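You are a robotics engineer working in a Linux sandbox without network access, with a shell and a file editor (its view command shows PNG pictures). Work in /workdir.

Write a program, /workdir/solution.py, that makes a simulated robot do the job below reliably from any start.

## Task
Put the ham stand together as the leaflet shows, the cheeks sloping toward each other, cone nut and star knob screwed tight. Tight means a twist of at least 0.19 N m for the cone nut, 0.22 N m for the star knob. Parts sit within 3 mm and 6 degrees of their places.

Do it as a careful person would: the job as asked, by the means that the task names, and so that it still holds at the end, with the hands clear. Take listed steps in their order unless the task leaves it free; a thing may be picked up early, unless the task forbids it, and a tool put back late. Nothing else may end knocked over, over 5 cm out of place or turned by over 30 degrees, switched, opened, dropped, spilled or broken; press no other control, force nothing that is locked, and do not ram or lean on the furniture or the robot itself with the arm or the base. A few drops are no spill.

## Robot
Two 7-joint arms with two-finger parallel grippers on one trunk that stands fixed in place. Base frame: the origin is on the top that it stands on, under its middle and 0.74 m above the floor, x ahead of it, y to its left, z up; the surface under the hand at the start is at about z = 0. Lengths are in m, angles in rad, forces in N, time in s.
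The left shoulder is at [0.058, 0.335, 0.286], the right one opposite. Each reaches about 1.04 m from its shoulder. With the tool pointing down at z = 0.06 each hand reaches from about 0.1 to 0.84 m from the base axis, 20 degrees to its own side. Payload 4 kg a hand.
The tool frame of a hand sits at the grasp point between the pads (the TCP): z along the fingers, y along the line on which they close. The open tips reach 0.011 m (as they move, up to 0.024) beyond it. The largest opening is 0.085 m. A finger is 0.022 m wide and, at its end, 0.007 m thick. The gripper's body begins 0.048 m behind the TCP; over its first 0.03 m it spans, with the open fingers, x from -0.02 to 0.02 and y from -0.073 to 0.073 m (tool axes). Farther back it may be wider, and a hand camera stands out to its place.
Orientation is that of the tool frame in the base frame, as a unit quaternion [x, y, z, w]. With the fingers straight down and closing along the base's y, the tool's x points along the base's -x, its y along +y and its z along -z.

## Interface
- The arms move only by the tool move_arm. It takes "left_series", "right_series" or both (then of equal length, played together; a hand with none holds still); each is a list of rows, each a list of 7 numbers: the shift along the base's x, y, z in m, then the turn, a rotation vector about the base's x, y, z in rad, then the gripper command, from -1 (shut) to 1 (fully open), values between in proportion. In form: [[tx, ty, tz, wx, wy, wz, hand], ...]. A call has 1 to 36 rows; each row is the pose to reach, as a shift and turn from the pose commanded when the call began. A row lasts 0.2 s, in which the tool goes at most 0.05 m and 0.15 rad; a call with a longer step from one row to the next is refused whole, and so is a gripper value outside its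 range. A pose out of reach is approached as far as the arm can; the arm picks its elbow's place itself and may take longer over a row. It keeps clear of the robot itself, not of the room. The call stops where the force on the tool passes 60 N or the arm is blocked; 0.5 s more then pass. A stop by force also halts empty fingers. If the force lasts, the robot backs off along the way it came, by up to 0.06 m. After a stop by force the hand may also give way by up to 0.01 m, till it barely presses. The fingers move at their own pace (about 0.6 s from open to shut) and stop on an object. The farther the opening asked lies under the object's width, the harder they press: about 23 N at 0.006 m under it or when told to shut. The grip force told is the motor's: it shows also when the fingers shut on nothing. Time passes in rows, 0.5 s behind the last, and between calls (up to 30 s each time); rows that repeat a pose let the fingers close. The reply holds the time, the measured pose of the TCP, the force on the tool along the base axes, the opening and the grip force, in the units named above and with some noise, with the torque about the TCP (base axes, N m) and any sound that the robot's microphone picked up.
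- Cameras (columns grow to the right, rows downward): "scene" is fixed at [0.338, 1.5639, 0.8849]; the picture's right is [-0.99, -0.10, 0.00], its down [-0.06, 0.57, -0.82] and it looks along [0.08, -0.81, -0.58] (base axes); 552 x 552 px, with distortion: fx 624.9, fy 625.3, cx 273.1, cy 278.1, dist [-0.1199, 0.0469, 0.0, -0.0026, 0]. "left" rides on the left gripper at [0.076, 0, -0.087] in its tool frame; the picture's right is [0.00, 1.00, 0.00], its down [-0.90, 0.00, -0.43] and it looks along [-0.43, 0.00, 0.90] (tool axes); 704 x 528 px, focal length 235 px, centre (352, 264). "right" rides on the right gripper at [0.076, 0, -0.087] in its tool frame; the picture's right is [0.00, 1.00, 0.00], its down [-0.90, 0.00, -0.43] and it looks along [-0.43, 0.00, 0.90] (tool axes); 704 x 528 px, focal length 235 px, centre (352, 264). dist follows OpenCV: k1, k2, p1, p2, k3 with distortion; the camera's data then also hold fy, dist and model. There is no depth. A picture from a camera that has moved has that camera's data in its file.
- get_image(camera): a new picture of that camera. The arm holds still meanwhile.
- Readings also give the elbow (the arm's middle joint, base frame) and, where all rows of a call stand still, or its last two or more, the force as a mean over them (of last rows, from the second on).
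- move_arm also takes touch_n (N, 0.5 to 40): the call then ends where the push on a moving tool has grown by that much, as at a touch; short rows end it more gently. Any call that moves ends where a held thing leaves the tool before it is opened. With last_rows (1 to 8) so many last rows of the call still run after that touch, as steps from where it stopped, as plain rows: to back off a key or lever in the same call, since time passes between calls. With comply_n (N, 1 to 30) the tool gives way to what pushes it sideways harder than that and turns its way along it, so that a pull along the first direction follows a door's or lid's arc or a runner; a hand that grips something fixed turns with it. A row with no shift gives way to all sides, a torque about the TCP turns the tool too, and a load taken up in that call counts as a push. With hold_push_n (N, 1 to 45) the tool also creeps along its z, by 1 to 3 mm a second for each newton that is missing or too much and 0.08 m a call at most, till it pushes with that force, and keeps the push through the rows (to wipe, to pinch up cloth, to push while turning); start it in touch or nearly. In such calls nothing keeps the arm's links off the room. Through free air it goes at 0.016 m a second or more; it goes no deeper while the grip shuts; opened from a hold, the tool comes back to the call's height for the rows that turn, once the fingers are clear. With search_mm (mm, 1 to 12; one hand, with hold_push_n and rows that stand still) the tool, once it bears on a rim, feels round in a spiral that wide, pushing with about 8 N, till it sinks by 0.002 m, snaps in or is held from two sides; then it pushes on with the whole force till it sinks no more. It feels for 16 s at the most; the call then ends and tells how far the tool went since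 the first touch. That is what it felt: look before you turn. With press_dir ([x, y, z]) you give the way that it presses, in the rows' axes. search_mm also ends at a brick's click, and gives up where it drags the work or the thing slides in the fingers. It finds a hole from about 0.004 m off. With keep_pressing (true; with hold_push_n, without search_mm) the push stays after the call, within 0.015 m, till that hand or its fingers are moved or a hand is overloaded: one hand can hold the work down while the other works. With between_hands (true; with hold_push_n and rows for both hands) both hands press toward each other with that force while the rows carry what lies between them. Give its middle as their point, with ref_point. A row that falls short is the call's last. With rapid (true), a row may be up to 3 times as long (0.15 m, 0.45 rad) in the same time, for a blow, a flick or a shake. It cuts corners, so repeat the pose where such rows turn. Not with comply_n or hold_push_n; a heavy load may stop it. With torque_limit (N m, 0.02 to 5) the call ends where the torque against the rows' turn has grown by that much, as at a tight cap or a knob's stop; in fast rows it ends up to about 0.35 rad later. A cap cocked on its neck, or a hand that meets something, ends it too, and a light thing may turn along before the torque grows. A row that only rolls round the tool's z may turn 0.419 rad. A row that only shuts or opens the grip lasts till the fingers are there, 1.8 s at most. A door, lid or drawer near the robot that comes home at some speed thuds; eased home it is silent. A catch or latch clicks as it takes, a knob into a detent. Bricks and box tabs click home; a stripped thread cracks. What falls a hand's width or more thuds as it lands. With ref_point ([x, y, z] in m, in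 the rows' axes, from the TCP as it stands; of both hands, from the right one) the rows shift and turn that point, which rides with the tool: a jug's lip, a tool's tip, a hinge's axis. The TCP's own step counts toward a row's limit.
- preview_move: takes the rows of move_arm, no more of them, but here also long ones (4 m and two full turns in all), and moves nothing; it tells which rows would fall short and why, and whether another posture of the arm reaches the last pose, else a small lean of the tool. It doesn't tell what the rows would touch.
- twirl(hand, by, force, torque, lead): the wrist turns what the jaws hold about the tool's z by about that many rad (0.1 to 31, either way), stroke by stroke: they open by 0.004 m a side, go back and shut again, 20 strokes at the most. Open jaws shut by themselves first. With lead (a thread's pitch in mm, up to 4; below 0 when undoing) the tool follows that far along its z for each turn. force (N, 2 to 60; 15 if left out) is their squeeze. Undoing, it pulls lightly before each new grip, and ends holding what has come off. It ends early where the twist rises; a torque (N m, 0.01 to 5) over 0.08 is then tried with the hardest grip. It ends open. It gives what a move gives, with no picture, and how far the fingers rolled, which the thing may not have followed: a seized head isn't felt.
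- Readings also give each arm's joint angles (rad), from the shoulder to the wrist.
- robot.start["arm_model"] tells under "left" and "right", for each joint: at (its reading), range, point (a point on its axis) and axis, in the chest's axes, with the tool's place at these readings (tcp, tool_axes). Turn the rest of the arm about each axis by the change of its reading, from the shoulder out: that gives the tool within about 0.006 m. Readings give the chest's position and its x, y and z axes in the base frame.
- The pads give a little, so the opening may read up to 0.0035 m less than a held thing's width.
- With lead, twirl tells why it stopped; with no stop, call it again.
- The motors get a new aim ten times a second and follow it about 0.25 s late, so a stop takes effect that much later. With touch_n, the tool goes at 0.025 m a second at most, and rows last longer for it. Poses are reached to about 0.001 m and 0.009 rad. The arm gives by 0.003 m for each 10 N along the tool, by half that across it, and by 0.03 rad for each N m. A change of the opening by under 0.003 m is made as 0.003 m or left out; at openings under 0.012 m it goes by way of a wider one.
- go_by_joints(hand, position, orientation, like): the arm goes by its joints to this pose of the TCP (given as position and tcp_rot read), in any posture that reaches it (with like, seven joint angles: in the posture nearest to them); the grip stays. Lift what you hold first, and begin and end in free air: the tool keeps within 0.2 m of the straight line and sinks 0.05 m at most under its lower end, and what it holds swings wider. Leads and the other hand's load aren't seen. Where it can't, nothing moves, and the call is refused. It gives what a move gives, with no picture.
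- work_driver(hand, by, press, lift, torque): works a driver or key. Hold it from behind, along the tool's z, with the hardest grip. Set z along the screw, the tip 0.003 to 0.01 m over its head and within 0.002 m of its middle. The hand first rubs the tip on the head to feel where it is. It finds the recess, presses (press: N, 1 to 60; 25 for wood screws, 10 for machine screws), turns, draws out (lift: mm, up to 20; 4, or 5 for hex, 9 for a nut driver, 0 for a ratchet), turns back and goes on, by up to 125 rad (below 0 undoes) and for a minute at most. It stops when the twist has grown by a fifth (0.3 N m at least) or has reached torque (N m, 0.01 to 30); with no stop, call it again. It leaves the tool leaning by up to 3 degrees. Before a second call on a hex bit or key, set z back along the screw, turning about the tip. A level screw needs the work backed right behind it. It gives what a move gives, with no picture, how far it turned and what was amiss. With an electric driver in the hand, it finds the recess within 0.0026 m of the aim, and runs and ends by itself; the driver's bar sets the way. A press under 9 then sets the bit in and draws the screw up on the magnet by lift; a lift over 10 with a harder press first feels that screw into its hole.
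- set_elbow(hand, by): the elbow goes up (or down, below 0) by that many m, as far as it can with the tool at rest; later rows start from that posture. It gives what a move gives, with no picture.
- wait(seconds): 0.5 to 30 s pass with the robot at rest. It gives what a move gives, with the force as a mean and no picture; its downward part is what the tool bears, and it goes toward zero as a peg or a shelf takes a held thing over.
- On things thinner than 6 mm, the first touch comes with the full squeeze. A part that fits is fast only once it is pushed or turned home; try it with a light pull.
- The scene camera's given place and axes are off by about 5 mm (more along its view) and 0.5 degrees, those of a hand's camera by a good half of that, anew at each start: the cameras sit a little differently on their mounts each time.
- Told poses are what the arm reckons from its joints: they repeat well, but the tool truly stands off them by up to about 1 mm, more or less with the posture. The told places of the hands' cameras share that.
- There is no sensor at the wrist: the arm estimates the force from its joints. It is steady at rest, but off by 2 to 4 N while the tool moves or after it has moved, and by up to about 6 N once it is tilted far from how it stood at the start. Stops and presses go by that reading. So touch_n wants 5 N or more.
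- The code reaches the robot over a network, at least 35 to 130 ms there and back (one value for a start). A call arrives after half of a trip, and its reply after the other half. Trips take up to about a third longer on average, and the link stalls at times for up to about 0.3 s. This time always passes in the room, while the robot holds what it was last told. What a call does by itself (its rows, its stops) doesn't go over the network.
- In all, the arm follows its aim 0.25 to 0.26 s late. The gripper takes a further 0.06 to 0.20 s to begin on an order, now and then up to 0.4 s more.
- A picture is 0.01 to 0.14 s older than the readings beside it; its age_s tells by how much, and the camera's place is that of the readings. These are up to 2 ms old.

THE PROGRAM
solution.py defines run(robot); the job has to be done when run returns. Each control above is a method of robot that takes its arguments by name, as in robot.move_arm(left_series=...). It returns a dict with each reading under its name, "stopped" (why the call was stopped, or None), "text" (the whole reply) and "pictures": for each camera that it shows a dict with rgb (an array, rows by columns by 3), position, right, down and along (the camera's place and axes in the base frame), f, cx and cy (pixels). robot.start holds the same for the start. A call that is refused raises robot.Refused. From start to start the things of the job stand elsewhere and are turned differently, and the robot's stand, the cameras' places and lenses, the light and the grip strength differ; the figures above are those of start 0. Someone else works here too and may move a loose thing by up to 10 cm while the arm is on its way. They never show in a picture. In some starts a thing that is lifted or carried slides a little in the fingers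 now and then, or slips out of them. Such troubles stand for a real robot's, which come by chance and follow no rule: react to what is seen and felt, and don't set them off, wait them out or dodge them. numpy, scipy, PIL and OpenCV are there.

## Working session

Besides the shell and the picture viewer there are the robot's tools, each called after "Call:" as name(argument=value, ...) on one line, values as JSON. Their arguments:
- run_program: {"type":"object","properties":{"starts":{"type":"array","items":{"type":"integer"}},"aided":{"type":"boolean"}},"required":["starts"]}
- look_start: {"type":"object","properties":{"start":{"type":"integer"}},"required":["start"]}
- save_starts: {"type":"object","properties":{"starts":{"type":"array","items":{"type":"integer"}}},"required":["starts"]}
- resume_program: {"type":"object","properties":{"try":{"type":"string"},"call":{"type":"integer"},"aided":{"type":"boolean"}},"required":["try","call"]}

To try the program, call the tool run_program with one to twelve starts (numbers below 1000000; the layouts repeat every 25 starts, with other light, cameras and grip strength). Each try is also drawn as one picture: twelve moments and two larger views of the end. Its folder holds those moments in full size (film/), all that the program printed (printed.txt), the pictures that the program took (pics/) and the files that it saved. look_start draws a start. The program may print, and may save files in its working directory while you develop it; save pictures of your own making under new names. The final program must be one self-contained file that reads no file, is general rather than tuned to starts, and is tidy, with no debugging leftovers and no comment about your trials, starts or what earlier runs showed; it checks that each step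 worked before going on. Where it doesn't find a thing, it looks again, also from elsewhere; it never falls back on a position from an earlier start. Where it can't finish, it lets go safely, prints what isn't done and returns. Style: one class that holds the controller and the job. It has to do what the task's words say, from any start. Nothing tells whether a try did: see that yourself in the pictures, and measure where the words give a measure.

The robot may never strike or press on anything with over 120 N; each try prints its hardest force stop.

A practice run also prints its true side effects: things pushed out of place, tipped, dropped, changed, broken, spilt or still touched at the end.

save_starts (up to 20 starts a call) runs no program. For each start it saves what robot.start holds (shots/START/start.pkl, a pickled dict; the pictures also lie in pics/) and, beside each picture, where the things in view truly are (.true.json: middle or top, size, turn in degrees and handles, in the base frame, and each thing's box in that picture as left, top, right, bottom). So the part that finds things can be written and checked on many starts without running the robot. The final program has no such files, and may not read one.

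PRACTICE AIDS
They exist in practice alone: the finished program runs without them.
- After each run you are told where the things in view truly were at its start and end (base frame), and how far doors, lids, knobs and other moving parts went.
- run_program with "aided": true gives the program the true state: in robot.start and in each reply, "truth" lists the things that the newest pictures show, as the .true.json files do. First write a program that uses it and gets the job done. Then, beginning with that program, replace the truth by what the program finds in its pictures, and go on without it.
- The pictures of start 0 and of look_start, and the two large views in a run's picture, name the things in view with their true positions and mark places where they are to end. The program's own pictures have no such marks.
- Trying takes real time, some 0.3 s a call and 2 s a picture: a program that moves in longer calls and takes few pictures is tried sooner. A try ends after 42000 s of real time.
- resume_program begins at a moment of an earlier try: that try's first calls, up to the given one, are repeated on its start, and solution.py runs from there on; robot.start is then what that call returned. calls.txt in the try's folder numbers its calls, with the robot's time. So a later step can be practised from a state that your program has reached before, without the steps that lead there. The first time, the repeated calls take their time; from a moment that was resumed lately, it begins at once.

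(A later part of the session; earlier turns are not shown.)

```bash
cd /workdir && cat dev/src/a_geometry.py dev/src/b_parts.py
```

```text
import contextlib
import functools
import itertools
from types import SimpleNamespace as Record

import cv2
import numpy as np
from scipy import ndimage
from scipy.spatial import ConvexHull
from scipy.spatial.transform import Rotation, Slerp

X, Y, Z = np.eye(3)
MM = 0.001


# ---------------------------------------------------------------- poses

def pose(position=(0, 0, 0), turn=(0, 0, 0)):
    """A 4 x 4 pose from a position and a rotation vector; both may be stacks."""
    position, turn = np.broadcast_arrays(np.asarray(position, float), np.asarray(turn, float))
    result = np.zeros(position.shape[:-1] + (4, 4))
    axes = Rotation.from_rotvec(turn.reshape(-1, 3).copy()).as_matrix()
    result[..., :3, :3] = axes.reshape(position.shape + (3,))
    result[..., :3, 3] = position
    result[..., 3, 3] = 1
    return result


def spin(angle, axis=Z):
    return pose(turn=np.multiply.outer(angle, axis))


def inverse(frame):
    return np.linalg.inv(frame)


def carry(frame, points):
    """Points given in a frame (or a stack of frames), in that frame's parent."""
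    return points @ np.swapaxes(frame[..., :3, :3], -1, -2) + frame[..., None, :3, 3]


def turn_between(first, second):
    """The rotation vector, in parent axes, that takes one pose's axes to another's."""
    return Rotation.from_matrix(second[..., :3, :3] @ np.swapaxes(first[..., :3, :3], -1, -2)).as_rotvec()


def dot(first, second):
    return np.einsum("...i,...i->...", first, second)


def length(vectors):
    return np.sqrt(dot(vectors, vectors))


def unit(vectors):
    return vectors / np.maximum(length(vectors), 1e-12)[..., None]


def apart(first, second):
    """How far two poses lie apart, in m; a turn counts as the way that it takes a point 0.2 m off."""
    return np.maximum(length(first[..., :3, 3] - second[..., :3, 3]), 0.2 * length(turn_between(first, second)))


def heading(vectors):
    return np.arctan2(vectors[..., 1], vectors[..., 0])


# ---------------------------------------------------------------- shapes (sizes in mm)

def box(x, y, z):
    """The corners of a box; each side is a width about zero or a (low, high) pair."""
    sides = [side if np.ndim(side) else (-side / 2, side / 2) for side in (x, y, z)]
    return np.array(list(itertools.product(*sides)), float)


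def ring(radius, z, count=24, x=0.0):
    angles = np.arange(count) * 2 * np.pi / count
    return np.column_stack([x + radius * np.cos(angles), radius * np.sin(angles), np.full(count, z)])


def lathe(*profile, count=24, x=0.0):
    return np.vstack([ring(radius, z, count, x) for radius, z in profile])


def ball(radius):
    return lathe(*[(radius * np.cos(tilt), radius * np.sin(tilt)) for tilt in (-1.2, -0.4, 0.4, 1.2)], count=8)


def window(x, y, z, wide, deep):
    return np.array([[x + i * wide / 2, y + j * deep / 2, z] for i, j in ((1, 1), (-1, 1), (-1, -1), (1, -1))])


def hulls(solids):
    """Convex solids as their corners and the planes that bound them."""
    return Record(solids=[corners * MM for corners in solids],
                  planes=[np.unique(ConvexHull(corners * MM).equations.round(7), axis=0) for corners in solids])


def shape(solids, marks=()):
    """Convex solids, and closed outlines that run anticlockwise on their faces, with a table of their edges."""
    edges = []
    for index, corners in enumerate(solids):
        hull = ConvexHull(corners * MM)
        found = {}
        for facet, beside in enumerate(hull.neighbors):
            for corner, other in enumerate(beside):
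                normals = hull.equations[[facet, other], :3]
                if normals[0] @ normals[1] < 0.9999:
                    found[tuple(sorted(np.delete(hull.simplices[facet], corner)))] = normals
        for ends, normals in sorted(found.items()):
            edges.append((hull.points[list(ends)], normals, normals[0] @ normals[1] < 0.77, index))
    for outline in marks:
        normal = unit(np.cross(outline[1] - outline[0], outline[2] - outline[1]))
        for ends in zip(outline * MM, np.roll(outline, -1, axis=0) * MM):
            edges.append((ends, (normal, normal), True, 0))
    ends, normals, sharp, owner = map(np.array, zip(*edges))
    return Record(ends=ends, normals=normals, sharp=sharp, owner=owner, **vars(hulls(solids)))


# ---------------------------------------------------------------- the things (sizes in mm)

def fingertip(opening):
    """How far the fingertips reach beyond the TCP: they swing forward as the jaws close."""
    return 0.011 + 0.057 * (np.sqrt(1 - (opening / 0.114 - 0.103) ** 2) - 0.766)


def grips(point, closing, width, angles, depths, cost=0.0, ahead=-Z, play=18):
    """Grips in a part's frame: the tips pass a point by a depth, coming in at angles about the closing line."""
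    found = []
    for angle, depth, side in itertools.product(angles, depths, (1, -1)):
        along = Rotation.from_rotvec(np.radians(angle) * closing).apply(ahead)
        tool = pose(np.array(point) * MM + along * (depth * MM - fingertip(width * MM)))
        tool[:3, :3] = np.column_stack([np.cross(side * closing, along), side * closing, along])
        found.append(Record(tool=tool, held=tool, width=width * MM, opening=(width + play) * MM,
                            cost=cost + abs(angle) / 60 + (depths[0] - depth) / 8))
    return found


def dish_grips():
    """Pinches on the wall of the dish. One that is steeper than the wall lets the dish swing into line as it rises."""
    def pinch(point, lean, depth, play):
        axes = spin(np.radians(lean), Y)[:3, :3]
        return grips(point, axes[:, 0], 3.5, (0,), (depth,), ahead=-axes[:, 2], play=play)

    found = []
    for point, lean, play, overlap, cost in (((40.5, 0, 7.5), 25, 11.5, 11, 0), ((40, 0, 9.3), 38, 9, 9, 0.3),
                                             ((39.3, 0, 10.5), 50, 7, 7, 0.3)):
        for grip, held in zip(pinch(point, lean, 0, play), pinch((44.7, 0, 15), 50, overlap, play)):
            found.append(Record(**{**vars(grip), "held": held.tool, "cost": cost}))
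    return found


def resting(model, down):
    """The pose of a model that lies on the origin with one of its directions pointing down."""
    frame = pose(turn=Rotation.align_vectors([-Z], [unit(np.array(down, float))])[0].as_rotvec())
    corners = carry(frame, np.vstack(model.solids))
    low, high = corners.min(axis=0), corners.max(axis=0)
    return pose((-(low[0] + high[0]) / 2, -(low[1] + high[1]) / 2, -low[2])) @ frame


def outline_points(model):
    """Points along a model's edges, thinned to about one in 8 mm."""
    points = np.vstack([np.linspace(*ends, int(length(ends[1] - ends[0]) / 0.012) + 2) for ends in model.ends])
    return points[np.unique((points / 0.008).round(), axis=0, return_index=True)[1]]


def kind(name, model, colour, twins=(np.eye(4),), downs=(-Z,), holds=(), hearts=(), tenon=0, bulk=None):
    """A kind of thing. Twins are the poses that it may as well have, downs the sides on which it can lie,
    hearts the points at which it can be taken whichever way it lies."""
    corners = np.vstack(model.solids)
    middle = (corners.min(axis=0) + corners.max(axis=0)) / 2
    return Record(name=name, model=model, colour=colour, middle=middle, radius=length(corners - middle).max(),
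                  twins=np.array(twins), round=len(twins) > 12, rests=np.array([resting(model, down) for down in downs]),
                  grips=holds, hearts=np.reshape(hearts, (-1, 3)) * MM, tenon=tenon * MM, bulk=bulk or model,
                  outline=outline_points(model), height=corners[:, 2].max())


def folds(count):
    return spin(np.arange(count) * 2 * np.pi / count)


def middle_of(kind, place):
    return carry(place, kind.middle[None])[0]


def lowest(kind, place):
    return carry(place, kind.outline)[..., 2].min(axis=-1)


def laid_flat(kind, place):
    """The nearest pose in which a thing lies on the table, or None if it is far from any."""
    ups = (kind.rests[:, None] @ inverse(kind.twins))[..., 2, :3].reshape(-1, 3)
    up = place[:3, :3] @ ups[np.argmax(ups @ place[2, :3])]
    if up[2] < (0.985 if kind.round else 0.995) or abs(lowest(kind, place)) > 0.005:
        return None
    middle = middle_of(kind, place)
    place = pose(middle, np.cross(up, Z)) @ pose(-middle) @ place
    return pose(-lowest(kind, place) * Z) @ place


def misfit(kind, place, seat):
    """How far a thing's middle is shifted from its seat, by what angle it is turned, and the twin that it lies as."""
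    turns = turn_between(np.eye(4), inverse(seat @ kind.twins) @ place)
    best = length(turns).argmin()
    return middle_of(kind, place) - middle_of(kind, seat), length(turns[best] * (1, 1, not kind.round)), kind.twins[best]


def hexagon(radius, z):
    angles = np.radians(np.add.outer(np.arange(6) * 60, (-4, 4))).ravel()
    return np.column_stack([radius * np.cos(angles), radius * np.sin(angles), np.full(12, z)])


def fork():
    """The two bent prongs of the hoof rest, as short straight tubes."""
    bends = np.radians([0, 22.5, 45, 67.5, 90])
    stations = [(27 * np.sin(bend), 57.5 - 27 * np.cos(bend), bend) for bend in bends] + [(27, 78, np.pi / 2)]
    cuts = [carry(pose((0, y, z), (bend - np.pi / 2, 0, 0)), ring(4, 0, 10)) for y, z, bend in stations]
    return [np.vstack(pair) * (1, side, 1) for side in (1, -1) for pair in zip(cuts, cuts[1:])]


def dish_wall():
    """The sloping wall of the dish, as twelve convex pieces."""
    cut = np.array([(29, 0, 0), (46, 0, 13.7), (43.5, 0, 16.2), (28, 0, 3)])
    cuts = carry(spin(np.arange(13) * np.pi / 6), cut)
    return [np.vstack(pair) for pair in zip(cuts, cuts[1:])]


def prism(wide, profile):
    return np.array([(x, y, z) for x in (-wide / 2, wide / 2) for y, z in profile], float)


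FAN = (0, 15, -15, 30, -30, 45, -45)
WIDE_FAN = FAN + (60, -60, 90, -90, 120, -120, 135, -135)

KINDS = {each.name: each for each in (
    kind("board", shape([box(350, 150, (4, 28)), lathe((3, 28), (3, 38.5), (2, 40), count=12, x=-105)],
                        [window(135, 0, 28, 24.5, 24.5), window(-5, 48, 28, 40.6, 12.5),
                         window(-5, -48, 28, 40.6, 12.5)]), "walnut"),
    kind("leaflet", shape([prism(420, [(-96, 0), (-92, 0), (52, 265), (55, 264)])]), "paper",
         bulk=hulls([prism(420, [(-96, 0), (97, 0), (97, 20), (56, 266), (50, 266)])])),
    kind("block", shape([box(190, 80, (0, 26))], [window(-59, 0, 26, 26, 26)]), "blue"),
    kind("holder", shape([box(150, 60, (0, 26))], [window(x, 0, 26, 42, 14) for x in (-40, 40)]), "blue", folds(2)),
    kind("dish", shape([lathe((29, 0), (46, 13.7), (43.5, 16.2), count=32)], [ring(28, 3, 32), ring(3.2, 3, 12)]),
         "steel", folds(24), holds=dish_grips(), bulk=hulls([lathe((29, 0), (29, 3), count=12)] + dish_wall())),
    kind("nut", shape([lathe((13.2, 0), (13.2, 20), count=16), lathe((11.8, 20), (2.4, 40), count=16)],
                      [ring(3.5, 0, 12)[::-1]]), "brass", folds(24), (-Z, X),
         grips((0, 0, 13), Y, 26.5, (0, 20, 35, 45, 52, 135), (6,), play=14)
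         + grips((0, 0, 12), Y, 26.5, (60, 75, 90, 105, 120), (8, 5), play=14)
         + grips((0, 0, 20), Z, 40, (0,), (6, 3), 1.5, -X, 12), [(0, 0, 11)]),
    kind("cheek", shape([prism(52, [(-16, 20), (16, 20), (16, 34), (-7, 78), (-16, 78)]), box(40, (-10, 2), (0, 20))]),
         "beech", downs=(-Z, -Y, (0, 44, 23), X, -X),
         holds=grips((0, -4, 45), X, 52, WIDE_FAN, (15, 7))
         + grips((0, 0, 28), Y, 32, FAN + (60, -60, 90, -90), (5, 0), 0.7, play=14),
         hearts=[(0, -4, 45), (0, -9, 62)], tenon=20),
    kind("post", shape([box(36, 36, (22, 172)), box(24, 24, (0, 22)), box(18, 18, (172, 189)),
                        lathe((4, 189), (4, 200), count=12)]), "beech", folds(4), (-Z, X),
         grips((0, 0, 148), Y, 36, WIDE_FAN, (12, 8)) + grips((0, 0, 110), Y, 36, (60, 75, 90, -60, -75, -90), (12,), 0.3),
         [(0, 0, 70), (0, 0, 100), (0, 0, 130), (0, 0, 155)], 22),
    kind("arm", shape([box(106, 36, (0, 18))], [window(x, 0, z, size, size)[::way] for x, size in ((35, 18.6), (-35, 12.6))
                                                for z, way in ((18, 1), (0, -1))]),
         "beech", (np.eye(4), pose(18 * MM * Z, np.pi * X)), (-Z, Y),
         grips((15, 0, 9), Y, 36, FAN, (7, 4, 1.5)) + grips((35, 0, 9), Y, 36, FAN, (7, 4, 1.5), 0.3)
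         + grips((-5, 0, 9), Z, 18, (0, 180), (10,), 1, Y), [(-25, 0, 9), (0, 0, 9), (25, 0, 9)]),
    kind("knob", shape([np.vstack([hexagon(21, 14), hexagon(21, 25), hexagon(18, 28)]), lathe((15, 0), (15, 14))]),
         "black", folds(24), (-Z, Z, Y, (0, 14, -6)),
         grips((0, 0, 19), Y, 41, (0, 15, 30, 45, 60, 90, 120, 135, 150, 180), (12, 8), play=16), [(0, 0, 19)]),
    kind("hoof", shape([box(18, 22, (16, 28)), box(12, 12, (0, 16))] + fork()), "steel", folds(2), (-Z, (1, 0, 0.1)),
         grips((0, 0, 22), X, 18, FAN[:3], (4, 1.5)) + grips((0, 0, 66), Y, 62, WIDE_FAN, (18, 9, 2), 0.5),
         [(0, 0, 22), (0, 0, 32)], 16),
)}

# The steps of the leaflet: a part, its kind, what it goes on, its seat there, how far it sinks into that seat,
# and for a screwed part the twist in N m that makes it tight and the pitch of its thread.
STEPS = [Record(name=name, kind=KINDS[sort], parent=parent, seat=pose(np.array(at) * MM, turn * Z), travel=travel * MM,
                torque=torque, pitch=pitch)
         for name, sort, parent, at, turn, travel, torque, pitch in (
    ("steel dish", "dish", "board", (-105, 0, 28), 0, 12, 0, 0),
    ("cone nut", "nut", "board", (-105, 0, 31), 0, 9, 0.19, 1.0),
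    ("first cheek", "cheek", "board", (-5, -44, 8), 0, 20, 0, 0),
    ("second cheek", "cheek", "board", (-5, 44, 8), np.pi, 20, 0, 0),
    ("post", "post", "board", (135, 0, 6), 0, 22, 0, 0),
    ("arm", "arm", "post", (-35, 0, 172), 0, 28, 0, 0),
    ("star knob", "knob", "arm", (35, 0, 18), 0, 10, 0.22, 1.25),
    ("hoof rest", "hoof", "arm", (-35, 0, 2), 0, 16, 0, 0))]
```

```bash
cd /workdir && cat dev/src/c_vision.py dev/src/c_visionb.py
```

```text
# ---------------------------------------------------------------- seeing

def make_view(picture):
    """A picture as a pinhole view: its told place, its lens and its brightness and colour planes."""
    rgb = np.asarray(picture["rgb"], np.uint8)
    focal, centre = picture["f"], np.array([picture["cx"], picture["cy"]]) - 0.5
    if picture.get("dist") is not None:
        lens = np.array([[focal, 0, centre[0]], [0, picture.get("fy", focal), centre[1]], [0, 0, 1]])
        ideal = np.array([[focal, 0, centre[0]], [0, focal, centre[1]], [0, 0, 1]])
        rgb = cv2.undistort(rgb, lens, np.asarray(picture["dist"], float), None, ideal)
    told = pose(picture["position"])
    axes = np.column_stack([picture["right"], picture["down"], picture["along"]])
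    told[:3, :3] = Rotation.from_matrix(axes).as_matrix()
    red, green, blue = cv2.split(cv2.GaussianBlur(rgb.astype(np.float32), (0, 0), 0.7))
    planes = np.dstack([(red + green + blue) / 3, 0.9 * (red - blue), 1.1 * green - 0.55 * (red + blue)])
    return Record(rgb=rgb, planes=planes, size=np.array(rgb.shape[1::-1]), focal=focal, centre=centre, told=told,
                  mount=np.eye(4), screens=[], cues={})


def eye_of(view):
    return view.told @ view.mount


def project(view, local):
    """Pixels of points given in the camera's frame, and whether they lie in the picture."""
    pixels = view.centre + view.focal * local[..., :2] / np.maximum(local[..., 2:], 1e-3)
    across, down = pixels[..., 0], pixels[..., 1]
    inside = (across > 3) & (across < view.size[0] - 4) & (down > 3) & (down < view.size[1] - 4)
    return pixels, inside & (local[..., 2] > 0.02)


def sample(image, pixels):
    pixels = pixels.astype(np.float32)
    return cv2.remap(image, pixels[..., 0], pixels[..., 1], cv2.INTER_LINEAR, borderMode=cv2.BORDER_REPLICATE)


def screened(points, eye, planes, skin=0.0):
    """Whether a convex solid, grown by skin, stands between each point and the eye."""
    start = points @ planes[:, :3].T + planes[:, 3] - skin
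    rate = (eye - points) @ planes[:, :3].T
    crossing = -start / np.where(np.abs(rate) < 1e-12, 1e-12, rate)
    enters = np.where(rate < 0, crossing, 0).max(axis=1).clip(0)
    leaves = np.where(rate >= 0, crossing, 1).min(axis=1).clip(None, 1)
    return enters < leaves


def hidden(points, eye, screens):
    """Whether any of the screens, each a pose, a model and a skin, stands between each point and the eye."""
    found = np.zeros(len(points), bool)
    for frame, screen, skin in screens:
        local = carry(inverse(frame), np.vstack([points, eye]))
        for planes in screen.planes:
            found |= screened(local[:-1], local[-1], planes, skin)
    return found


def visible_edges(model, place, view, spacing=3.0):
    """Points along the edges of a model that a view can show, with their directions and edge numbers."""
    eye = (inverse(place) @ eye_of(view))[:3, 3]
    middles = model.ends.mean(axis=1)
    facing = dot(model.normals, unit(eye - middles)[:, None]) > 0.02
    outline = facing[:, 0] != facing[:, 1]
    spans = model.ends[:, 1] - model.ends[:, 0]
    pixels = view.focal * length(np.cross(spans, unit(eye - middles))) / length(eye - middles)
    counts = np.where(outline | (model.sharp & facing[:, 0]), np.ceil(pixels / spacing), 0).astype(int)
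    edge = np.repeat(np.arange(len(counts)), counts)
    share = (np.arange(len(edge)) - np.repeat(np.cumsum(counts) - counts, counts) + 0.5) / counts[edge]
    points = model.ends[edge, 0] + share[:, None] * spans[edge]
    seen = project(view, carry(inverse(eye_of(view)) @ place, points))[1]
    for index, planes in enumerate(model.planes):
        seen &= (model.owner[edge] == index) | ~screened(points, eye, planes, 0.05 * MM)
    seen[seen] = ~hidden(carry(place, points[seen]), eye_of(view)[:3, 3], view.screens)
    edge = edge[seen]
    return Record(points=points[seen], along=unit(spans[edge]), edge=edge, share=share[seen],
                  weight=(pixels[edge] / counts[edge] / spacing), outline=outline[edge])


def nearest_edges(view, pixels, normals, reach):
    """For each pixel, how far along its normal the picture's edge lies, and how clear that edge is (0 to 1)."""
    steps = np.arange(-2 * int(reach) - 3, 2 * int(reach) + 4) * 0.5
    line = pixels[:, None] + steps[:, None] * normals[:, None]
    aside = normals[:, None, ::-1] * (1, -1)
    profile = sum(sample(view.planes, line + shift * aside) for shift in (-1, 0, 1)) / 3
    slope = length(profile[:, 2:] - profile[:, :-2])
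    before, peak, after = slope[:, :-2], slope[:, 1:-1], slope[:, 2:]
    contrast = peak / (profile[:, 2:-2, 0] + 40)
    clear = np.where((peak > before) & (peak >= after), contrast ** 2 / (contrast ** 2 + 0.035 ** 2), 0)
    merit = clear * contrast ** 0.25 * np.exp(-0.5 * (steps[2:-2] / (0.7 * reach)) ** 2)
    best = np.arange(len(pixels)), merit.argmax(axis=1)
    bend = np.minimum(before[best] - 2 * peak[best] + after[best], -1e-6)
    between = (0.25 * (before[best] - after[best]) / bend).clip(-0.25, 0.25)
    return steps[2:-2][best[1]] + between, clear[best]


def edge_terms(model, place, view, reach):
    """Gaps between a model's edges and the picture's, and their rates for a twist of the camera."""
    edges = visible_edges(model, place, view)
    if len(edges.points) < 5:
        return None
    frame = inverse(eye_of(view)) @ place
    local = carry(frame, edges.points)
    pixels = project(view, local)[0]
    normals = unit(project(view, carry(frame, edges.points + 1e-4 * edges.along))[0] - pixels)[:, ::-1] * (1, -1)
    edges.gap, edges.clear = nearest_edges(view, pixels, normals, reach)
    depth = local[:, 2:]
    pull = view.focal / depth * np.column_stack([normals, -dot(normals, local[:, :2] / depth)])
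    edges.rates = np.hstack([pull, np.cross(local, pull)])
    edges.pixels, edges.across = pixels, normals
    return edges


def twist_map(frame):
    """Takes a twist (shift, turn) about a frame's origin and axes into the frame's parent."""
    axes, origin = frame[:3, :3], frame[:3, 3]
    return np.block([[axes, np.cross(origin, axes.T).T], [np.zeros((3, 3)), axes]])


def fit(model, place, views, freedom, pivot=None, reaches=(6, 4, 3, 2, 2, 2), calibrate=False):
    """Moves a model till its edges lie on those of the views.

    freedom gives the doubt of the first guess, as three shifts and three turns about pivot.
    With calibrate, the mount that the views share is corrected too.
    Returns the place and the share of its edges that the pictures confirm.
    """
    pivot = pose(place[:3, 3]) if pivot is None else pivot
    doubt = np.concatenate([freedom, MOUNT_DOUBT if calibrate else []])
    moved, support = np.zeros(len(doubt)), 0.0
    for reach in reaches:
        rates, gaps, weights, clear = [], [], [], []
        for view in views:
            terms = edge_terms(model, place, view, reach)
            if terms is not None:
                own = terms.rates @ twist_map(inverse(eye_of(view)) @ pivot)
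                rates.append(np.hstack([own, -terms.rates]) if calibrate else own)
                gaps.append(terms.gap)
                weights.append(terms.weight)
                clear.append(terms.clear)
        if not rates:
            return place, 0.0
        rates, (gaps, weights, clear) = np.vstack(rates) * doubt, map(np.concatenate, (gaps, weights, clear))
        step = np.zeros(len(doubt))
        for scale in (reach, 0.5 * reach, 0.3 * reach, 0.3 * reach):
            trust = weights * clear / (1 + ((gaps - rates @ step) / scale) ** 2) ** 2
            step = np.linalg.solve(rates.T * trust @ rates + np.eye(len(doubt)), rates.T @ (trust * gaps) - moved)
        moved += step
        support = np.average(clear * np.exp(-0.5 * (gaps - rates @ step) ** 2), weights=weights)
        step = step * doubt
        place = pivot @ pose(step[:3], step[3:6]) @ inverse(pivot) @ place
        if calibrate:
            views[0].mount[:] = views[0].mount @ pose(step[6:9], step[9:])
    return place, support


MOUNT_DOUBT = (0.004, 0.004, 0.004, 0.008, 0.008, 0.008)


# ---------------------------------------------------------------- searching

# Each material's warmth, greenness and lightness, as logarithms against the table's, and their spreads.
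MATERIALS = {
    "table": ((-0.01, 0.0, -0.02), (0.05, 0.011, 0.13)),
    "shade": ((-0.11, -0.003, -0.45), (0.07, 0.012, 0.3)),
    "walnut": ((0.53, -0.06, -0.35), (0.17, 0.02, 0.35)),
    "beech": ((0.63, 0.07, -0.1), (0.18, 0.035, 0.45)),
    "brass": ((0.62, 0.18, -0.1), (0.22, 0.045, 0.45)),
    "blue": ((-0.56, -0.065, -0.4), (0.13, 0.025, 0.5)),
    "paper": ((0.06, 0.005, 0.3), (0.07, 0.015, 0.18)),
    "steel": ((-0.09, -0.022, 0.25), (0.08, 0.015, 0.25)),
    "black": ((-0.08, -0.027, -0.7), (0.07, 0.017, 0.35)),
}
SLANTS = 12


def read_cues(view):
    """Notes how much each pixel looks like each material, and how far it is from an edge of each slant."""
    red, green, blue = cv2.split(np.log(cv2.GaussianBlur(view.rgb.astype(np.float32), (0, 0), 1.0) + 6))
    tones = np.dstack([red - blue, green - (red + blue) / 2, (red + green + blue) / 3])
    grey = (np.abs(tones - (0.02, 0.015, 4.9)) < (0.3, 0.07, 0.55)).all(axis=2)
    tones -= np.median(tones[grey], axis=0) if grey.any() else (0.02, 0.015, 4.9)
    fits = {name: (1 + (((tones - np.float32(mean)) / np.float32(spread)) ** 2).sum(axis=2) / 6) ** -4
            for name, (mean, spread) in MATERIALS.items()}
    total = sum(fits.values()) + 0.01
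    view.cues.update({name: each / total for name, each in fits.items()})

    across, down = (cv2.Sobel(view.planes, -1, *axis) / (4 * view.planes[..., :1] + 160) for axis in ((1, 0), (0, 1)))
    slant = np.arctan2(2 * dot(across, down), dot(across, across) - dot(down, down)) / 2
    slope = 1000 * np.sqrt(dot(across, across) + dot(down, down))
    edges = cv2.Canny(np.int16(slope * np.cos(slant)), np.int16(slope * np.sin(slant)), 35, 60, L2gradient=True) > 0
    alike = [edges & (np.cos(2 * (slant - index * np.pi / SLANTS)) > np.cos(0.62)) for index in range(SLANTS)]
    view.cues["edges"] = np.float16([cv2.distanceTransform(np.uint8(~each), cv2.DIST_L2, 3).clip(0, 99) for each in alike])


def rays_of(view, across, down):
    return np.stack([across - view.centre[0], down - view.centre[1], np.full(across.shape, view.focal)], -1) / view.focal


def depth_map(view):
    """For every second pixel, the depth of the nearest among the view's screens."""
    depth = np.full(view.size[::-1] // 2, np.inf, np.float32)
    for frame, screen, skin in view.screens:
        local = inverse(eye_of(view)) @ frame
        for corners, planes in zip(screen.solids, screen.planes):
            corners, planes = carry(local, corners), np.float32(planes @ inverse(local))
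            pixels = project(view, corners)[0] / 2
            low, high = (np.clip(end, 0, view.size // 2).astype(int) for end in (pixels.min(0) - 3, pixels.max(0) + 4))
            if corners[:, 2].max() > 0.02:
                rates = np.float32(rays_of(view, *2 * np.mgrid[low[1]:high[1], low[0]:high[0]][::-1])) @ planes[:, :3].T
                crossing = (skin - planes[:, 3]) / np.where(rates == 0, 1e-9, rates)
                enters, leaves = np.where(rates < 0, crossing, 0).max(-1), np.where(rates >= 0, crossing, 9).min(-1)
                patch = depth[low[1]:high[1], low[0]:high[0]]
                np.minimum(patch, np.where(enters < leaves, enters, np.inf), out=patch)
    return depth


@functools.cache
def aspects(name):
    """How a kind of thing looks from all sides: points on its edges, on its faces and just beside its outline."""
    kind, chance = KINDS[name], np.random.default_rng(0)
    heights, angles = np.linspace(-0.993, 0.993, 150), 2.4 * np.arange(150)
    sides = np.column_stack([np.sqrt(1 - heights ** 2) * np.cos(angles), np.sqrt(1 - heights ** 2) * np.sin(angles), heights])
    distance, found = 0.25 + kind.radius, []
    for side in sides:
        eye = pose(kind.middle + distance * side, Rotation.align_vectors([-side], [Z])[0].as_rotvec())
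        view = Record(told=eye, mount=np.eye(4), size=np.array([160, 160]), centre=np.array([80, 80]), screens=[],
                      focal=60 * 0.25 / kind.radius)
        edges = visible_edges(kind.model, np.eye(4), view, 1.5)
        weights = np.cumsum(edges.weight * (1 + edges.outline))
        chosen = chance.permutation(np.searchsorted(weights, (np.arange(64) + 0.5) / 64 * weights[-1]))
        view.screens = [(np.eye(4), kind.model, 0)]
        depth = depth_map(view).clip(0, 9)
        margin = np.ones((2 * int(2 + 0.05 / kind.radius) + 1,) * 2)
        wider, widest = cv2.erode(depth, np.ones((3, 3))), cv2.erode(depth, margin)
        patches = []
        for mask in (depth < 9, (widest < 9) & (wider == 9)):
            rows, columns = np.argwhere(mask)[chance.permutation(np.linspace(0, mask.sum() - 1, 32).astype(int))].T
            reach = np.where(depth < 9, depth, widest)[rows, columns, None]
            patches.append(carry(eye, rays_of(view, 2 * columns, 2 * rows) * reach))
        found.append((edges.points[chosen], edges.along[chosen], *patches))
    edges, along, within, beside = map(np.float32, zip(*found))
    return Record(sides=np.float32(sides), edges=edges, along=along, within=within, beside=beside)


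def probe(view, local):
    """The pixels of points in the camera's frame, and whether the view shows them."""
    pixels, inside = project(view, local)
    columns, rows = np.moveaxis(np.where(inside[..., None], pixels + 0.5, 0).astype(np.intp), -1, 0)
    return rows, columns, inside & (local[..., 2] < view.depth[rows // 2, columns // 2] - 0.002)


def likeness(kind, places, views, blur, count=64, benefit=0.0):
    """How well a thing at each of these places agrees with the views: near 1 if wholly, near 0 if by chance.

    What the views hardly show is given the benefit as its value.
    """
    looks = aspects(kind.name)
    sums, weights = np.zeros((2, 3, len(places)))
    for view in views:
        frames = np.float32(inverse(eye_of(view)) @ places)
        middles = carry(frames, np.float32([kind.middle]))[:, 0]
        scale = view.focal / np.maximum(middles[:, 2], 0.05)
        near = (np.abs(project(view, middles)[0] - view.centre) < view.centre + (scale * kind.radius)[:, None]).all(1)
        frames, scale = frames[near], scale[near]
        side = np.argmin(np.einsum("ni,nij->nj", middles[near], frames[:, :3, :3]) @ looks.sides.T, axis=1)

        local = carry(frames, looks.edges[side, :count])
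        along = looks.along[side, :count] @ np.swapaxes(frames[:, :3, :3], 1, 2)
        along = along[..., :2] * local[..., 2:] - local[..., :2] * along[..., 2:]
        slants = np.rint(heading(along) * (SLANTS / np.pi) + SLANTS // 2).astype(np.intp) % SLANTS
        rows, columns, shown = probe(view, local)
        gaps = np.float32(view.cues["edges"][slants, rows, columns]) / np.float32(1 + blur * scale[:, None])
        findings = [(1 / (1 + gaps ** 2), shown)]
        for points in (looks.within, looks.beside):
            rows, columns, shown = probe(view, carry(frames, points[side, :count // 2]))
            findings.append((view.cues[kind.colour][rows, columns], shown))
        for index, (values, shown) in enumerate(findings):
            sums[index, near] += (values * shown).mean(axis=1) * scale
            weights[index, near] += shown.mean(axis=1) * scale
    edges, within, beside = (sums + 150 * benefit) / (weights + 150)
    return 0.6 * edges + 0.4 * (within - 0.6 * beside)


def distinct(kind, places, scores, count):
    """The best places, leaving out those that lie close to a better one."""
    order = np.argsort(-scores)[:60 * count]
    corners = np.vstack([kind.middle, kind.middle + 0.6 * kind.radius * (Z if kind.round else np.eye(3))])
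    marks, chosen = carry(places[order], corners), []
    while len(order) and len(chosen) < count:
        chosen.append(order[0])
        far = length(marks - marks[0]).max(axis=1) > 0.35 * kind.radius
        order, marks = order[far], marks[far]
    return places[chosen]


def climb(kind, places, views, freedom, chance):
    """Lets the most promising guesses grope their way to the best agreement. Returns a few, the best one first.

    freedom weighs the shifts along and the turns about the base's axes by which they may move.
    """
    size = 0.004 + 0.1 * min(kind.radius, 0.12)
    places = distinct(kind, places, likeness(kind, places, views, size, 32), 60)
    for stage in range(12):
        blur = size * 0.8 ** stage
        steps = chance.normal(size=(20, len(places), 6)) * blur * np.repeat([1, 1.6 / kind.radius], 3) * freedom
        steps *= chance.uniform(size=steps.shape) < np.linspace(0, 1, 20)[:, None, None] ** 0.5
        middles = carry(places, kind.middle[None])[:, 0]
        tried = pose(middles + steps[..., :3], steps[..., 3:]) @ pose(-middles) @ places
        scores = likeness(kind, tried.reshape(-1, 4, 4), views, 0.7 * blur).reshape(20, -1)
        places = distinct(kind, tried[scores.argmax(axis=0), np.arange(len(places))], scores.max(axis=0),
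                          max(4, int(60 * 0.75 ** stage)))
    return places


def both_ways(kind, places):
    """Some guesses, and the best two of them turned end for end."""
    middles = carry(places[:2], kind.middle[None])[:, 0]
    return places if kind.round else np.vstack([places, pose(middles, np.pi * Z) @ pose(-middles) @ places[:2]])


def settle(kind, places, views, freedom, pivot=None):
    """Fits a few guesses to the edges. Returns the best one and its merit; a close call goes to the first."""
    places, support = map(np.array, zip(*(fit(kind.model, place, views, freedom, pivot) for place in places)))
    merits = likeness(kind, places, views, 0.5 * MM) * (0.4 + support)
    best = np.argmax(merits + 0.02 * (np.arange(len(merits)) == 0))
    return places[best], merits[best]
```

```bash
cd /workdir && cat dev/src/d_motion.py dev/src/e_control.py
```

```text
# ---------------------------------------------------------------- the arms

HANDS = ("left", "right")
UPPER_ARM, FOREARM, WRIST_TO_TCP, FULL_OPENING = 0.4208, 0.3143, 0.3095, 0.085
CAMERA = pose((0.076, 0, -0.087), (0, -0.442, 0)) @ spin(np.pi / 2)
MAST = hulls([lathe((52, 0), (52, 90), count=12), box((-160, 60), 64, (85, 120)),
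              np.vstack([box((-45, 5), 30, (110, 120)), box((-300, -170), 60, (690, 700))])])
COLUMN = hulls([lathe((55, 0), (55, 345), count=12)])


def posture(shoulder, tools):
    """Elbow, wrist and last joint of an arm with its elbow up, and its slack: below 0 it is out of its range."""
    along = tools[..., :3, 2]
    wrist = tools[..., :3, 3] - WRIST_TO_TCP * along
    stretch, line = length(wrist - shoulder), unit(wrist - shoulder)
    side = unit(np.cross(Z, line))
    out = (UPPER_ARM ** 2 - FOREARM ** 2 + stretch ** 2) / (2 * stretch)
    rise = np.sqrt((UPPER_ARM ** 2 - out ** 2).clip(0))
    elbow = shoulder + out[..., None] * line + rise[..., None] * np.cross(line, side)
    forearm = unit(wrist - elbow)
    hinge = unit(np.cross(forearm, along))
    bend, twist = np.arccos(dot(forearm, along).clip(-1, 1)), np.arccos(dot(side, hinge).clip(-1, 1))
    roll = np.arctan2(dot(np.cross(hinge, -tools[..., :3, 1]), along), dot(hinge, -tools[..., :3, 1]))
    slack = np.min([(0.730 - stretch) / 0.04, (stretch - 0.25) / 0.04, (bend - 0.25) / 0.25, (1.98 - bend) / 0.25,
                    (2.0 - twist) / 0.4, (2.9 - np.abs(roll)) / 0.4,
                    (length((wrist - shoulder)[..., :2]) - 0.13) / 0.06], axis=0)
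    return Record(elbow=elbow, wrist=wrist, roll=roll, slack=slack)


def to_polar(shoulder, tool):
    """A tool pose as the wrist's bearing and distance, the TCP's height, the tool's lean (2) and its roll."""
    arm = posture(shoulder, tool)
    bearing = heading(arm.wrist - shoulder)
    local = (spin(-bearing) @ tool)[:3, :3]
    lean = unit(np.cross(-Z, local[:, 2])) * np.arccos(np.clip(-local[2, 2], -1, 1))
    roll = heading(Rotation.from_rotvec(-lean).apply(local[:, 0]))
    roll -= 2 * np.pi * np.round((roll + arm.roll) / (2 * np.pi))
    return np.array([bearing, length((arm.wrist - shoulder)[:2]), tool[2, 3], lean[0], lean[1], roll])


def from_polar(shoulder, polar):
    tools = spin(polar[:, 0]) @ pose(turn=polar[:, [3, 4, 4]] * (1, 1, 0)) @ spin(polar[:, 5]) @ spin(np.pi, X)
    outward = np.column_stack([np.cos(polar[:, 0]), np.sin(polar[:, 0])])
    tools[:, :2, 3] = shoulder[:2] + polar[:, 1:2] * outward + WRIST_TO_TCP * tools[:, :2, 2]
    tools[:, 2, 3] = polar[:, 2]
    return tools


def polar_span(change):
    """About how far the hand moves, in m, for a change of polar coordinates."""
    return length(change * (0.6, 1, 1, 0.3, 0.3, 0.2))


def polar_path(stations):
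    legs = [np.linspace(start, end, int(polar_span(end - start) / 0.012) + 2)[1:]
            for start, end in zip(stations, stations[1:])]
    return np.vstack([stations[0], *legs])


def detours(first, last, chance):
    """Stations between two polar poses: the direct way, ways at several heights, then ways drawn by chance."""
    def lifted(polar, height):
        height = max(height, polar[2])
        rise = height + WRIST_TO_TCP * np.cos(length(polar[3:5])) - 0.286
        return np.array([polar[0], min(polar[1], np.sqrt(max(0.72 ** 2 - rise ** 2, 0.04))), height, *polar[3:]])

    yield [first, last]
    for height in (0.3, 0.38, 0.46, 0.24, 0.19, 0.14, 0.0):
        yield [first, lifted(first, height), lifted(last, height), last]
    while True:
        middle = first + chance.uniform(size=6) * (last - first) + chance.normal(size=6) * (0.2, 0.1, 0, 0.2, 0.2, 0.3)
        heights = chance.uniform(0.05, 0.5, size=3)
        yield [first, lifted(first, heights[0]), lifted(middle, heights[1]), lifted(last, heights[2]), last]


def paced(tools, step):
    """Rows along a path, at most a step apart, that start and end gently."""
    tools = np.array(tools)
    ways = np.maximum(length(np.diff(tools[:, :3, 3], axis=0)), length(turn_between(tools[:-1], tools[1:])) / 3)
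    along = np.append(0, np.cumsum(ways + 1e-9))
    count = int(along[-1] / step) + 3
    speeds = np.minimum(np.minimum(np.arange(count), np.arange(count)[::-1]) + 1, 3)
    at = (np.cumsum(speeds) / speeds.sum() * along[-1]).clip(None, along[-1])
    turns = Slerp(along, Rotation.from_matrix(tools[:, :3, :3]))(at).as_rotvec()
    return pose(np.column_stack([np.interp(at, along, tools[:, axis, 3]) for axis in range(3)]), turns)


def straight(start, end, step=0.01):
    """Poses from one to another, the first left out."""
    shift, turn = end[:3, 3] - start[:3, 3], turn_between(start, end)
    count = int(max(length(shift) / step, length(turn) / (4 * step))) + 1
    share = np.arange(1, count + 1)[:, None] / count
    tools = pose(turn=share * turn) @ start
    tools[:, :3, 3] = start[:3, 3] + share * shift
    return tools


def hand_balls(opening):
    """The hand as balls (x, y, z, radius) in the tool's frame."""
    tip, half = fingertip(opening), opening / 2
    balls = [(0, 0, z, 0.04) for z in (-0.11, -0.14, -0.17, -0.2, -0.24)]
    balls += [(0, 0, -0.3, 0.06), (0.083, 0, -0.095, 0.026), (-0.038, 0, -0.095, 0.028), (0.068, 0, -0.149, 0.022)]
    for side in (1, -1):
        balls += [(0, side * 0.02, -0.07, 0.022), (0.068, side * 0.03, -0.149, 0.022)]
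        balls += [(x, side * (half + y), tip, 0) for x in (-0.0105, 0.0105) for y in (0, 0.007)]
        balls += [(x, side * (half + 0.004), tip - back, 0.004)
                  for x in (-0.007, 0, 0.007) for back in (0.004, 0.012, 0.02, 0.028)]
        knuckles = np.linspace((half + 0.013, tip - 0.038), (0.054 + 0.12 * opening, -0.06 - 0.2 * opening), 5)
        balls += [(x, side * y, z, 0.01) for x in (-0.01, 0.01) for y, z in knuckles]
    return np.array(balls)


def hand_screens(opening):
    """The hand as solids that hide things from its own camera."""
    tip, half = fingertip(opening) / MM, opening / 2 / MM
    finger = [box(23, (half + 1.5, half + 8), (tip - 38, tip + 1)),
              np.vstack([box(16, (half + 7, half + 11), (tip - 6, tip)), box(22, (half + 4, half + 17), (tip - 52, tip - 36))]),
              np.vstack([box(39, (half - 5, half + 7), (tip - 52, tip - 46)), box(39, (6, 20), (-95, -85))]),
              np.vstack([box(30, (half + 5, half + 29), (tip - 56, tip - 46)), box(30, (20, 78), (-110, -80))])]
    palm = np.vstack([box(34, 34, (-60, -52)), ring(38, -110, 8), ring(38, -76, 8)])
    return hulls([palm] + [solid * (1, side, 1) for solid in finger for side in (1, -1)])


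def limb_balls(shoulder, elbow, wrist):
    """Balls along an arm from its shoulder to its wrist, wider about the elbow, whose place is less sure."""
    share = np.linspace(0.15, 1, 7)[:, None]
    elbow, wrist = elbow[..., None, :], wrist[..., None, :]
    centres = np.concatenate([shoulder + share * (elbow - shoulder), wrist + share * (elbow - wrist)], axis=-2)
    return centres, 0.05 + 0.025 * np.tile(share[:, 0], 2)


def obstacle(frame, model):
    corners = np.vstack(model.solids)
    middle = (corners.min(axis=0) + corners.max(axis=0)) / 2
    return Record(planes=[planes @ inverse(frame) for planes in model.planes], middle=carry(frame, middle[None])[0],
                  radius=length(corners - middle).max())


def clearance(centres, radii, obstacles, far=0.05):
    """For each set of balls, the least gap to the table and to the obstacles, up to far."""
    radii = np.broadcast_to(radii, centres.shape[:-1])
    gaps = np.minimum(centres[..., 2] - radii, far)
    for each in obstacles:
        near = length(centres - each.middle) < each.radius + radii + far
        if near.any():
            points = np.vstack([centres[near].T, np.ones(near.sum())])
            depth = np.min([(planes @ points).max(axis=0) for planes in each.planes], axis=0)
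            gaps[near] = np.minimum(gaps[near], depth - radii[near])
    return gaps.min(axis=-1)


# ---------------------------------------------------------------- the controller and the job

STAND_OFF, HOVER, RELEASE, CATCH, REGRIP_COST = 0.08, 0.008, 0.009, 0.0007, 4.0
DOUBTFUL, LIKELY, SURE = 0.3, 0.36, 0.7
FLAT, LYING = (0.004, 0.004, 0.00003, 0.001, 0.001, 0.05), (0.004, 0.004, 0.002, 0.01, 0.01, 0.05)
LOOSE = (0.004, 0.004, 0.004, 0.05, 0.05, 0.05)
GRIPPED, SLIDING = (0.003, 0.001, 0.003, 0.02, 0.05, 0.02), (0.01, 0.0005, 0.01, 0.02, 0.3, 0.02)


class HamStand:
    """Finds the parts of the ham stand and puts them together as the leaflet shows."""

    def __init__(self, robot):
        self.robot, self.state = robot, robot.start
        chest = np.array(robot.start["chest position"])
        self.shoulders = {hand: chest + np.array(robot.start["arm_model"][hand]["point"][0]) * (1, 1, 0)
                          for hand in HANDS}
        self.jaws = {hand: FULL_OPENING for hand in HANDS}
        self.loads = {hand: None for hand in HANDS}
        self.mounts = {camera: np.eye(4) for camera in HANDS + ("scene",)}
        self.calibrated, self.working = set(), None
        self.things, self.built, self.tried_grips = {}, {}, []
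        self.unseen = [obstacle(np.eye(4), hulls([box(3000, 3000, (0, 270))]))]
        self.chance = np.random.default_rng(0)

    # ------------------------------------------------------------ readings and plain moves

    @staticmethod
    def require(condition, trouble):
        if not condition:
            raise RuntimeError(trouble)

    def order(self, control, **arguments):
        self.state = {**self.state, **getattr(self.robot, control)(**arguments)}
        return self.state["stopped"]

    def tool(self, hand):
        return pose(self.state[hand + "_position"], Rotation.from_quat(self.state[hand + "_tcp_rot"]).as_rotvec())

    def opening(self, hand):
        return self.state[hand + "_gripper_width"]

    def force(self, hand):
        return np.array(self.state[hand + "_wrist_force"])

    def rows(self, hand, moves, **options):
        """One call of move_arm; moves are shifts and turns from where the hand stands."""
        command = 2 * self.jaws[hand] / FULL_OPENING - 1
        series = [[*map(float, move), float(command)] for move in moves]
        stopped = self.order("move_arm", **{hand + "_series": series}, **options)
        load = self.loads[hand]
        if load:
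            load.thing.place = self.tool(hand) @ load.place
            if self.opening(hand) < 0.0012 or "left the tool" in (stopped or ""):
                self.loads[hand] = None
                load.thing.place[2, 3] -= lowest(load.thing.kind, load.thing.place)
                raise RuntimeError(f"the {load.thing.name} slipped out of the fingers")
        return stopped

    def play(self, hand, tools, rest=0, **options):
        """Runs the tool through poses, and lets it rest at the last one for some rows."""
        start = self.tool(hand)
        moves = list(np.hstack([tools[:, :3, 3] - start[:3, 3], turn_between(start, tools)]))
        return self.rows(hand, moves + moves[-1:] * rest, **options)

    def glide(self, hand, goal, step=0.015, rest=0, **options):
        """Moves the tool straight to a pose nearby."""
        start = self.tool(hand)
        return self.play(hand, paced([start, *straight(start, goal)], step), rest, **options)

    def nudge(self, hand, shift, step=0.005, rest=0, **options):
        """Shifts the pose that was last commanded, which under load is not quite the one that is read."""
        count = min(int(length(shift) / step) + 1, 30)
        moves = [np.append(shift * row / count, (0, 0, 0)) for row in range(1, count + 1)]
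        return self.rows(hand, moves + moves[-1:] * rest, **options)

    def set_jaws(self, hand, opening):
        self.jaws[hand] = float(np.clip(opening, 0, FULL_OPENING))
        self.rows(hand, np.zeros((2, 6)))

    # ------------------------------------------------------------ moving through the room

    def arm_solids(self, hand):
        shoulder, tool = self.shoulders[hand], self.tool(hand)
        joints = [shoulder * (1, 1, 0), shoulder, np.array(self.state[hand + "_elbow"]),
                  *carry(tool, np.outer((-WRIST_TO_TCP, -0.05), Z))]
        limbs = [np.vstack([ball(size) + end / MM for end in ends])
                 for size, ends in zip((60, 65, 60, 100), zip(joints, joints[1:]))]
        return hulls(limbs + [carry(tool, box(50, 150, (-60, 25)) * MM) / MM])

    def obstacles(self, hand, without=()):
        """What an arm has to keep clear of: the mast, the other arm unless that will make way, and the known things."""
        other, carried = HANDS[hand == "left"], [load.thing.name for load in self.loads.values() if load]
        arm = (pose(self.shoulders[other] * (1, 1, 0)), COLUMN) if other == self.working else (np.eye(4), self.arm_solids(other))
        return [obstacle(np.eye(4), MAST), obstacle(*arm)] + [
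            obstacle(thing.place, thing.kind.bulk) for thing in self.things.values()
            if thing.name not in (*without, *carried)]

    def room(self, hand, tools, balls, obstacles):
        """For each tool pose, the least gap that the hand and its arm keep, and the slack of the arm's joints."""
        shoulder = self.shoulders[hand]
        arm = posture(shoulder, tools)
        gaps = np.full(arm.slack.shape, -1.0)
        able = arm.slack > -0.3
        gaps[able] = np.minimum(
            clearance(carry(tools[able], balls[:, :3]), balls[:, 3],
                      obstacles + self.unseen + [obstacle(pose(shoulder * (1, 1, 0)), COLUMN)]),
            clearance(*limb_balls(shoulder, arm.elbow[able], arm.wrist[able]), obstacles))
        return gaps, arm.slack

    def body(self, hand):
        """The hand and what it carries, as balls in the tool's frame."""
        load = self.loads[hand]
        balls = hand_balls(self.opening(hand))
        if load:
            points = carry(load.place, load.thing.kind.outline)
            balls = np.vstack([balls, np.column_stack([points, np.zeros(len(points))])])
        return balls

    def route(self, hand, goal):
        """The cheapest clear path to a tool pose, among some that rise, swing round the shoulder and sink."""
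        shoulder, start = self.shoulders[hand], self.tool(hand)
        first, last = to_polar(shoulder, start), to_polar(shoulder, goal)
        balls, obstacles = self.body(hand), self.obstacles(hand)
        end_gaps, end_slack = self.room(hand, np.array([start, goal]), balls, obstacles)
        best, least = None, np.inf
        for count, stations in enumerate(detours(first, last, self.chance)):
            if count > (12 if best is not None else 400):
                break
            polar = polar_path(stations)
            tools, along = from_polar(shoulder, polar), np.append(0, np.cumsum(polar_span(np.diff(polar, axis=0))))
            to_ends = np.array([along, along[-1] - along])
            needed = (end_slack[:, None].clip(None, 0) - 0.02 + 3 * to_ends).min(axis=0).clip(None, 0)
            if along[-1] > least or (posture(shoulder, tools).slack < needed).any():
                continue
            gaps = self.room(hand, tools, balls, obstacles)[0]
            if (gaps < (end_gaps[:, None] - 0.003 + 0.15 * to_ends).min(axis=0).clip(None, 0.02)).any():
                continue
            low = (carry(tools, balls[:, :3])[..., 2] - balls[:, 3]).min(axis=1)
            sideways = length(np.diff(tools[:, :2, 3], axis=0))
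            height_cost = 6 * (low - 0.06).clip(0) if self.loads[hand] else 25 * (0.22 - low).clip(0)
            cost = along[-1] + sideways @ (height_cost + 100 * (0.05 - gaps))[1:]
            if cost < least:
                best, least = tools, cost
        return best

    def raise_elbow(self, hand):
        """Brings the elbow back up, where the paths were planned for it."""
        if length(posture(self.shoulders[hand], self.tool(hand)).elbow - self.state[hand + "_elbow"]) > 0.05:
            self.order("set_elbow", hand=hand, by=0.3)

    def travel(self, hand, goal):
        """Takes the hand through free air to a pose and lets it settle there. Tells whether it arrived."""
        for _ in range(4):
            self.raise_elbow(hand)
            path = self.route(hand, goal)
            if path is None:
                return False
            path = paced(path, 0.03 if self.loads[hand] else 0.04)
            for leg in np.array_split(path, len(path) // 16 + 1):
                if self.play(hand, leg) or apart(self.tool(hand), leg[-1]) > 0.006:
                    break
                self.raise_elbow(hand)
            if apart(self.tool(hand), goal) < 0.006:
                self.play(hand, goal[None], rest=1)
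                return True
        return False

    def wake(self, hand):
        """Lifts a hand from where it starts, and rolls its wrist away from the end of its range."""
        tool = self.tool(hand)
        self.glide(hand, pose(max(0.36 - tool[2, 3], 0) * Z) @ tool, 0.03)
        roll = self.state[hand + "_joint angles"][6] * (1 if hand == "left" else -1)
        self.glide(hand, self.tool(hand) @ spin(np.clip(roll, -1.5, 1.5) - roll), 0.04)

    def park(self, hand):
        """Puts an idle hand out of the way, high up at its own side."""
        shoulder, side = self.shoulders[hand], 1 if hand == "left" else -1
        return any(self.travel(hand, from_polar(shoulder, np.array([[side * bearing, 0.35, 0.42, 0, 0, 0]]))[0])
                   for bearing in (1.3, 0.9, 0.5))
```

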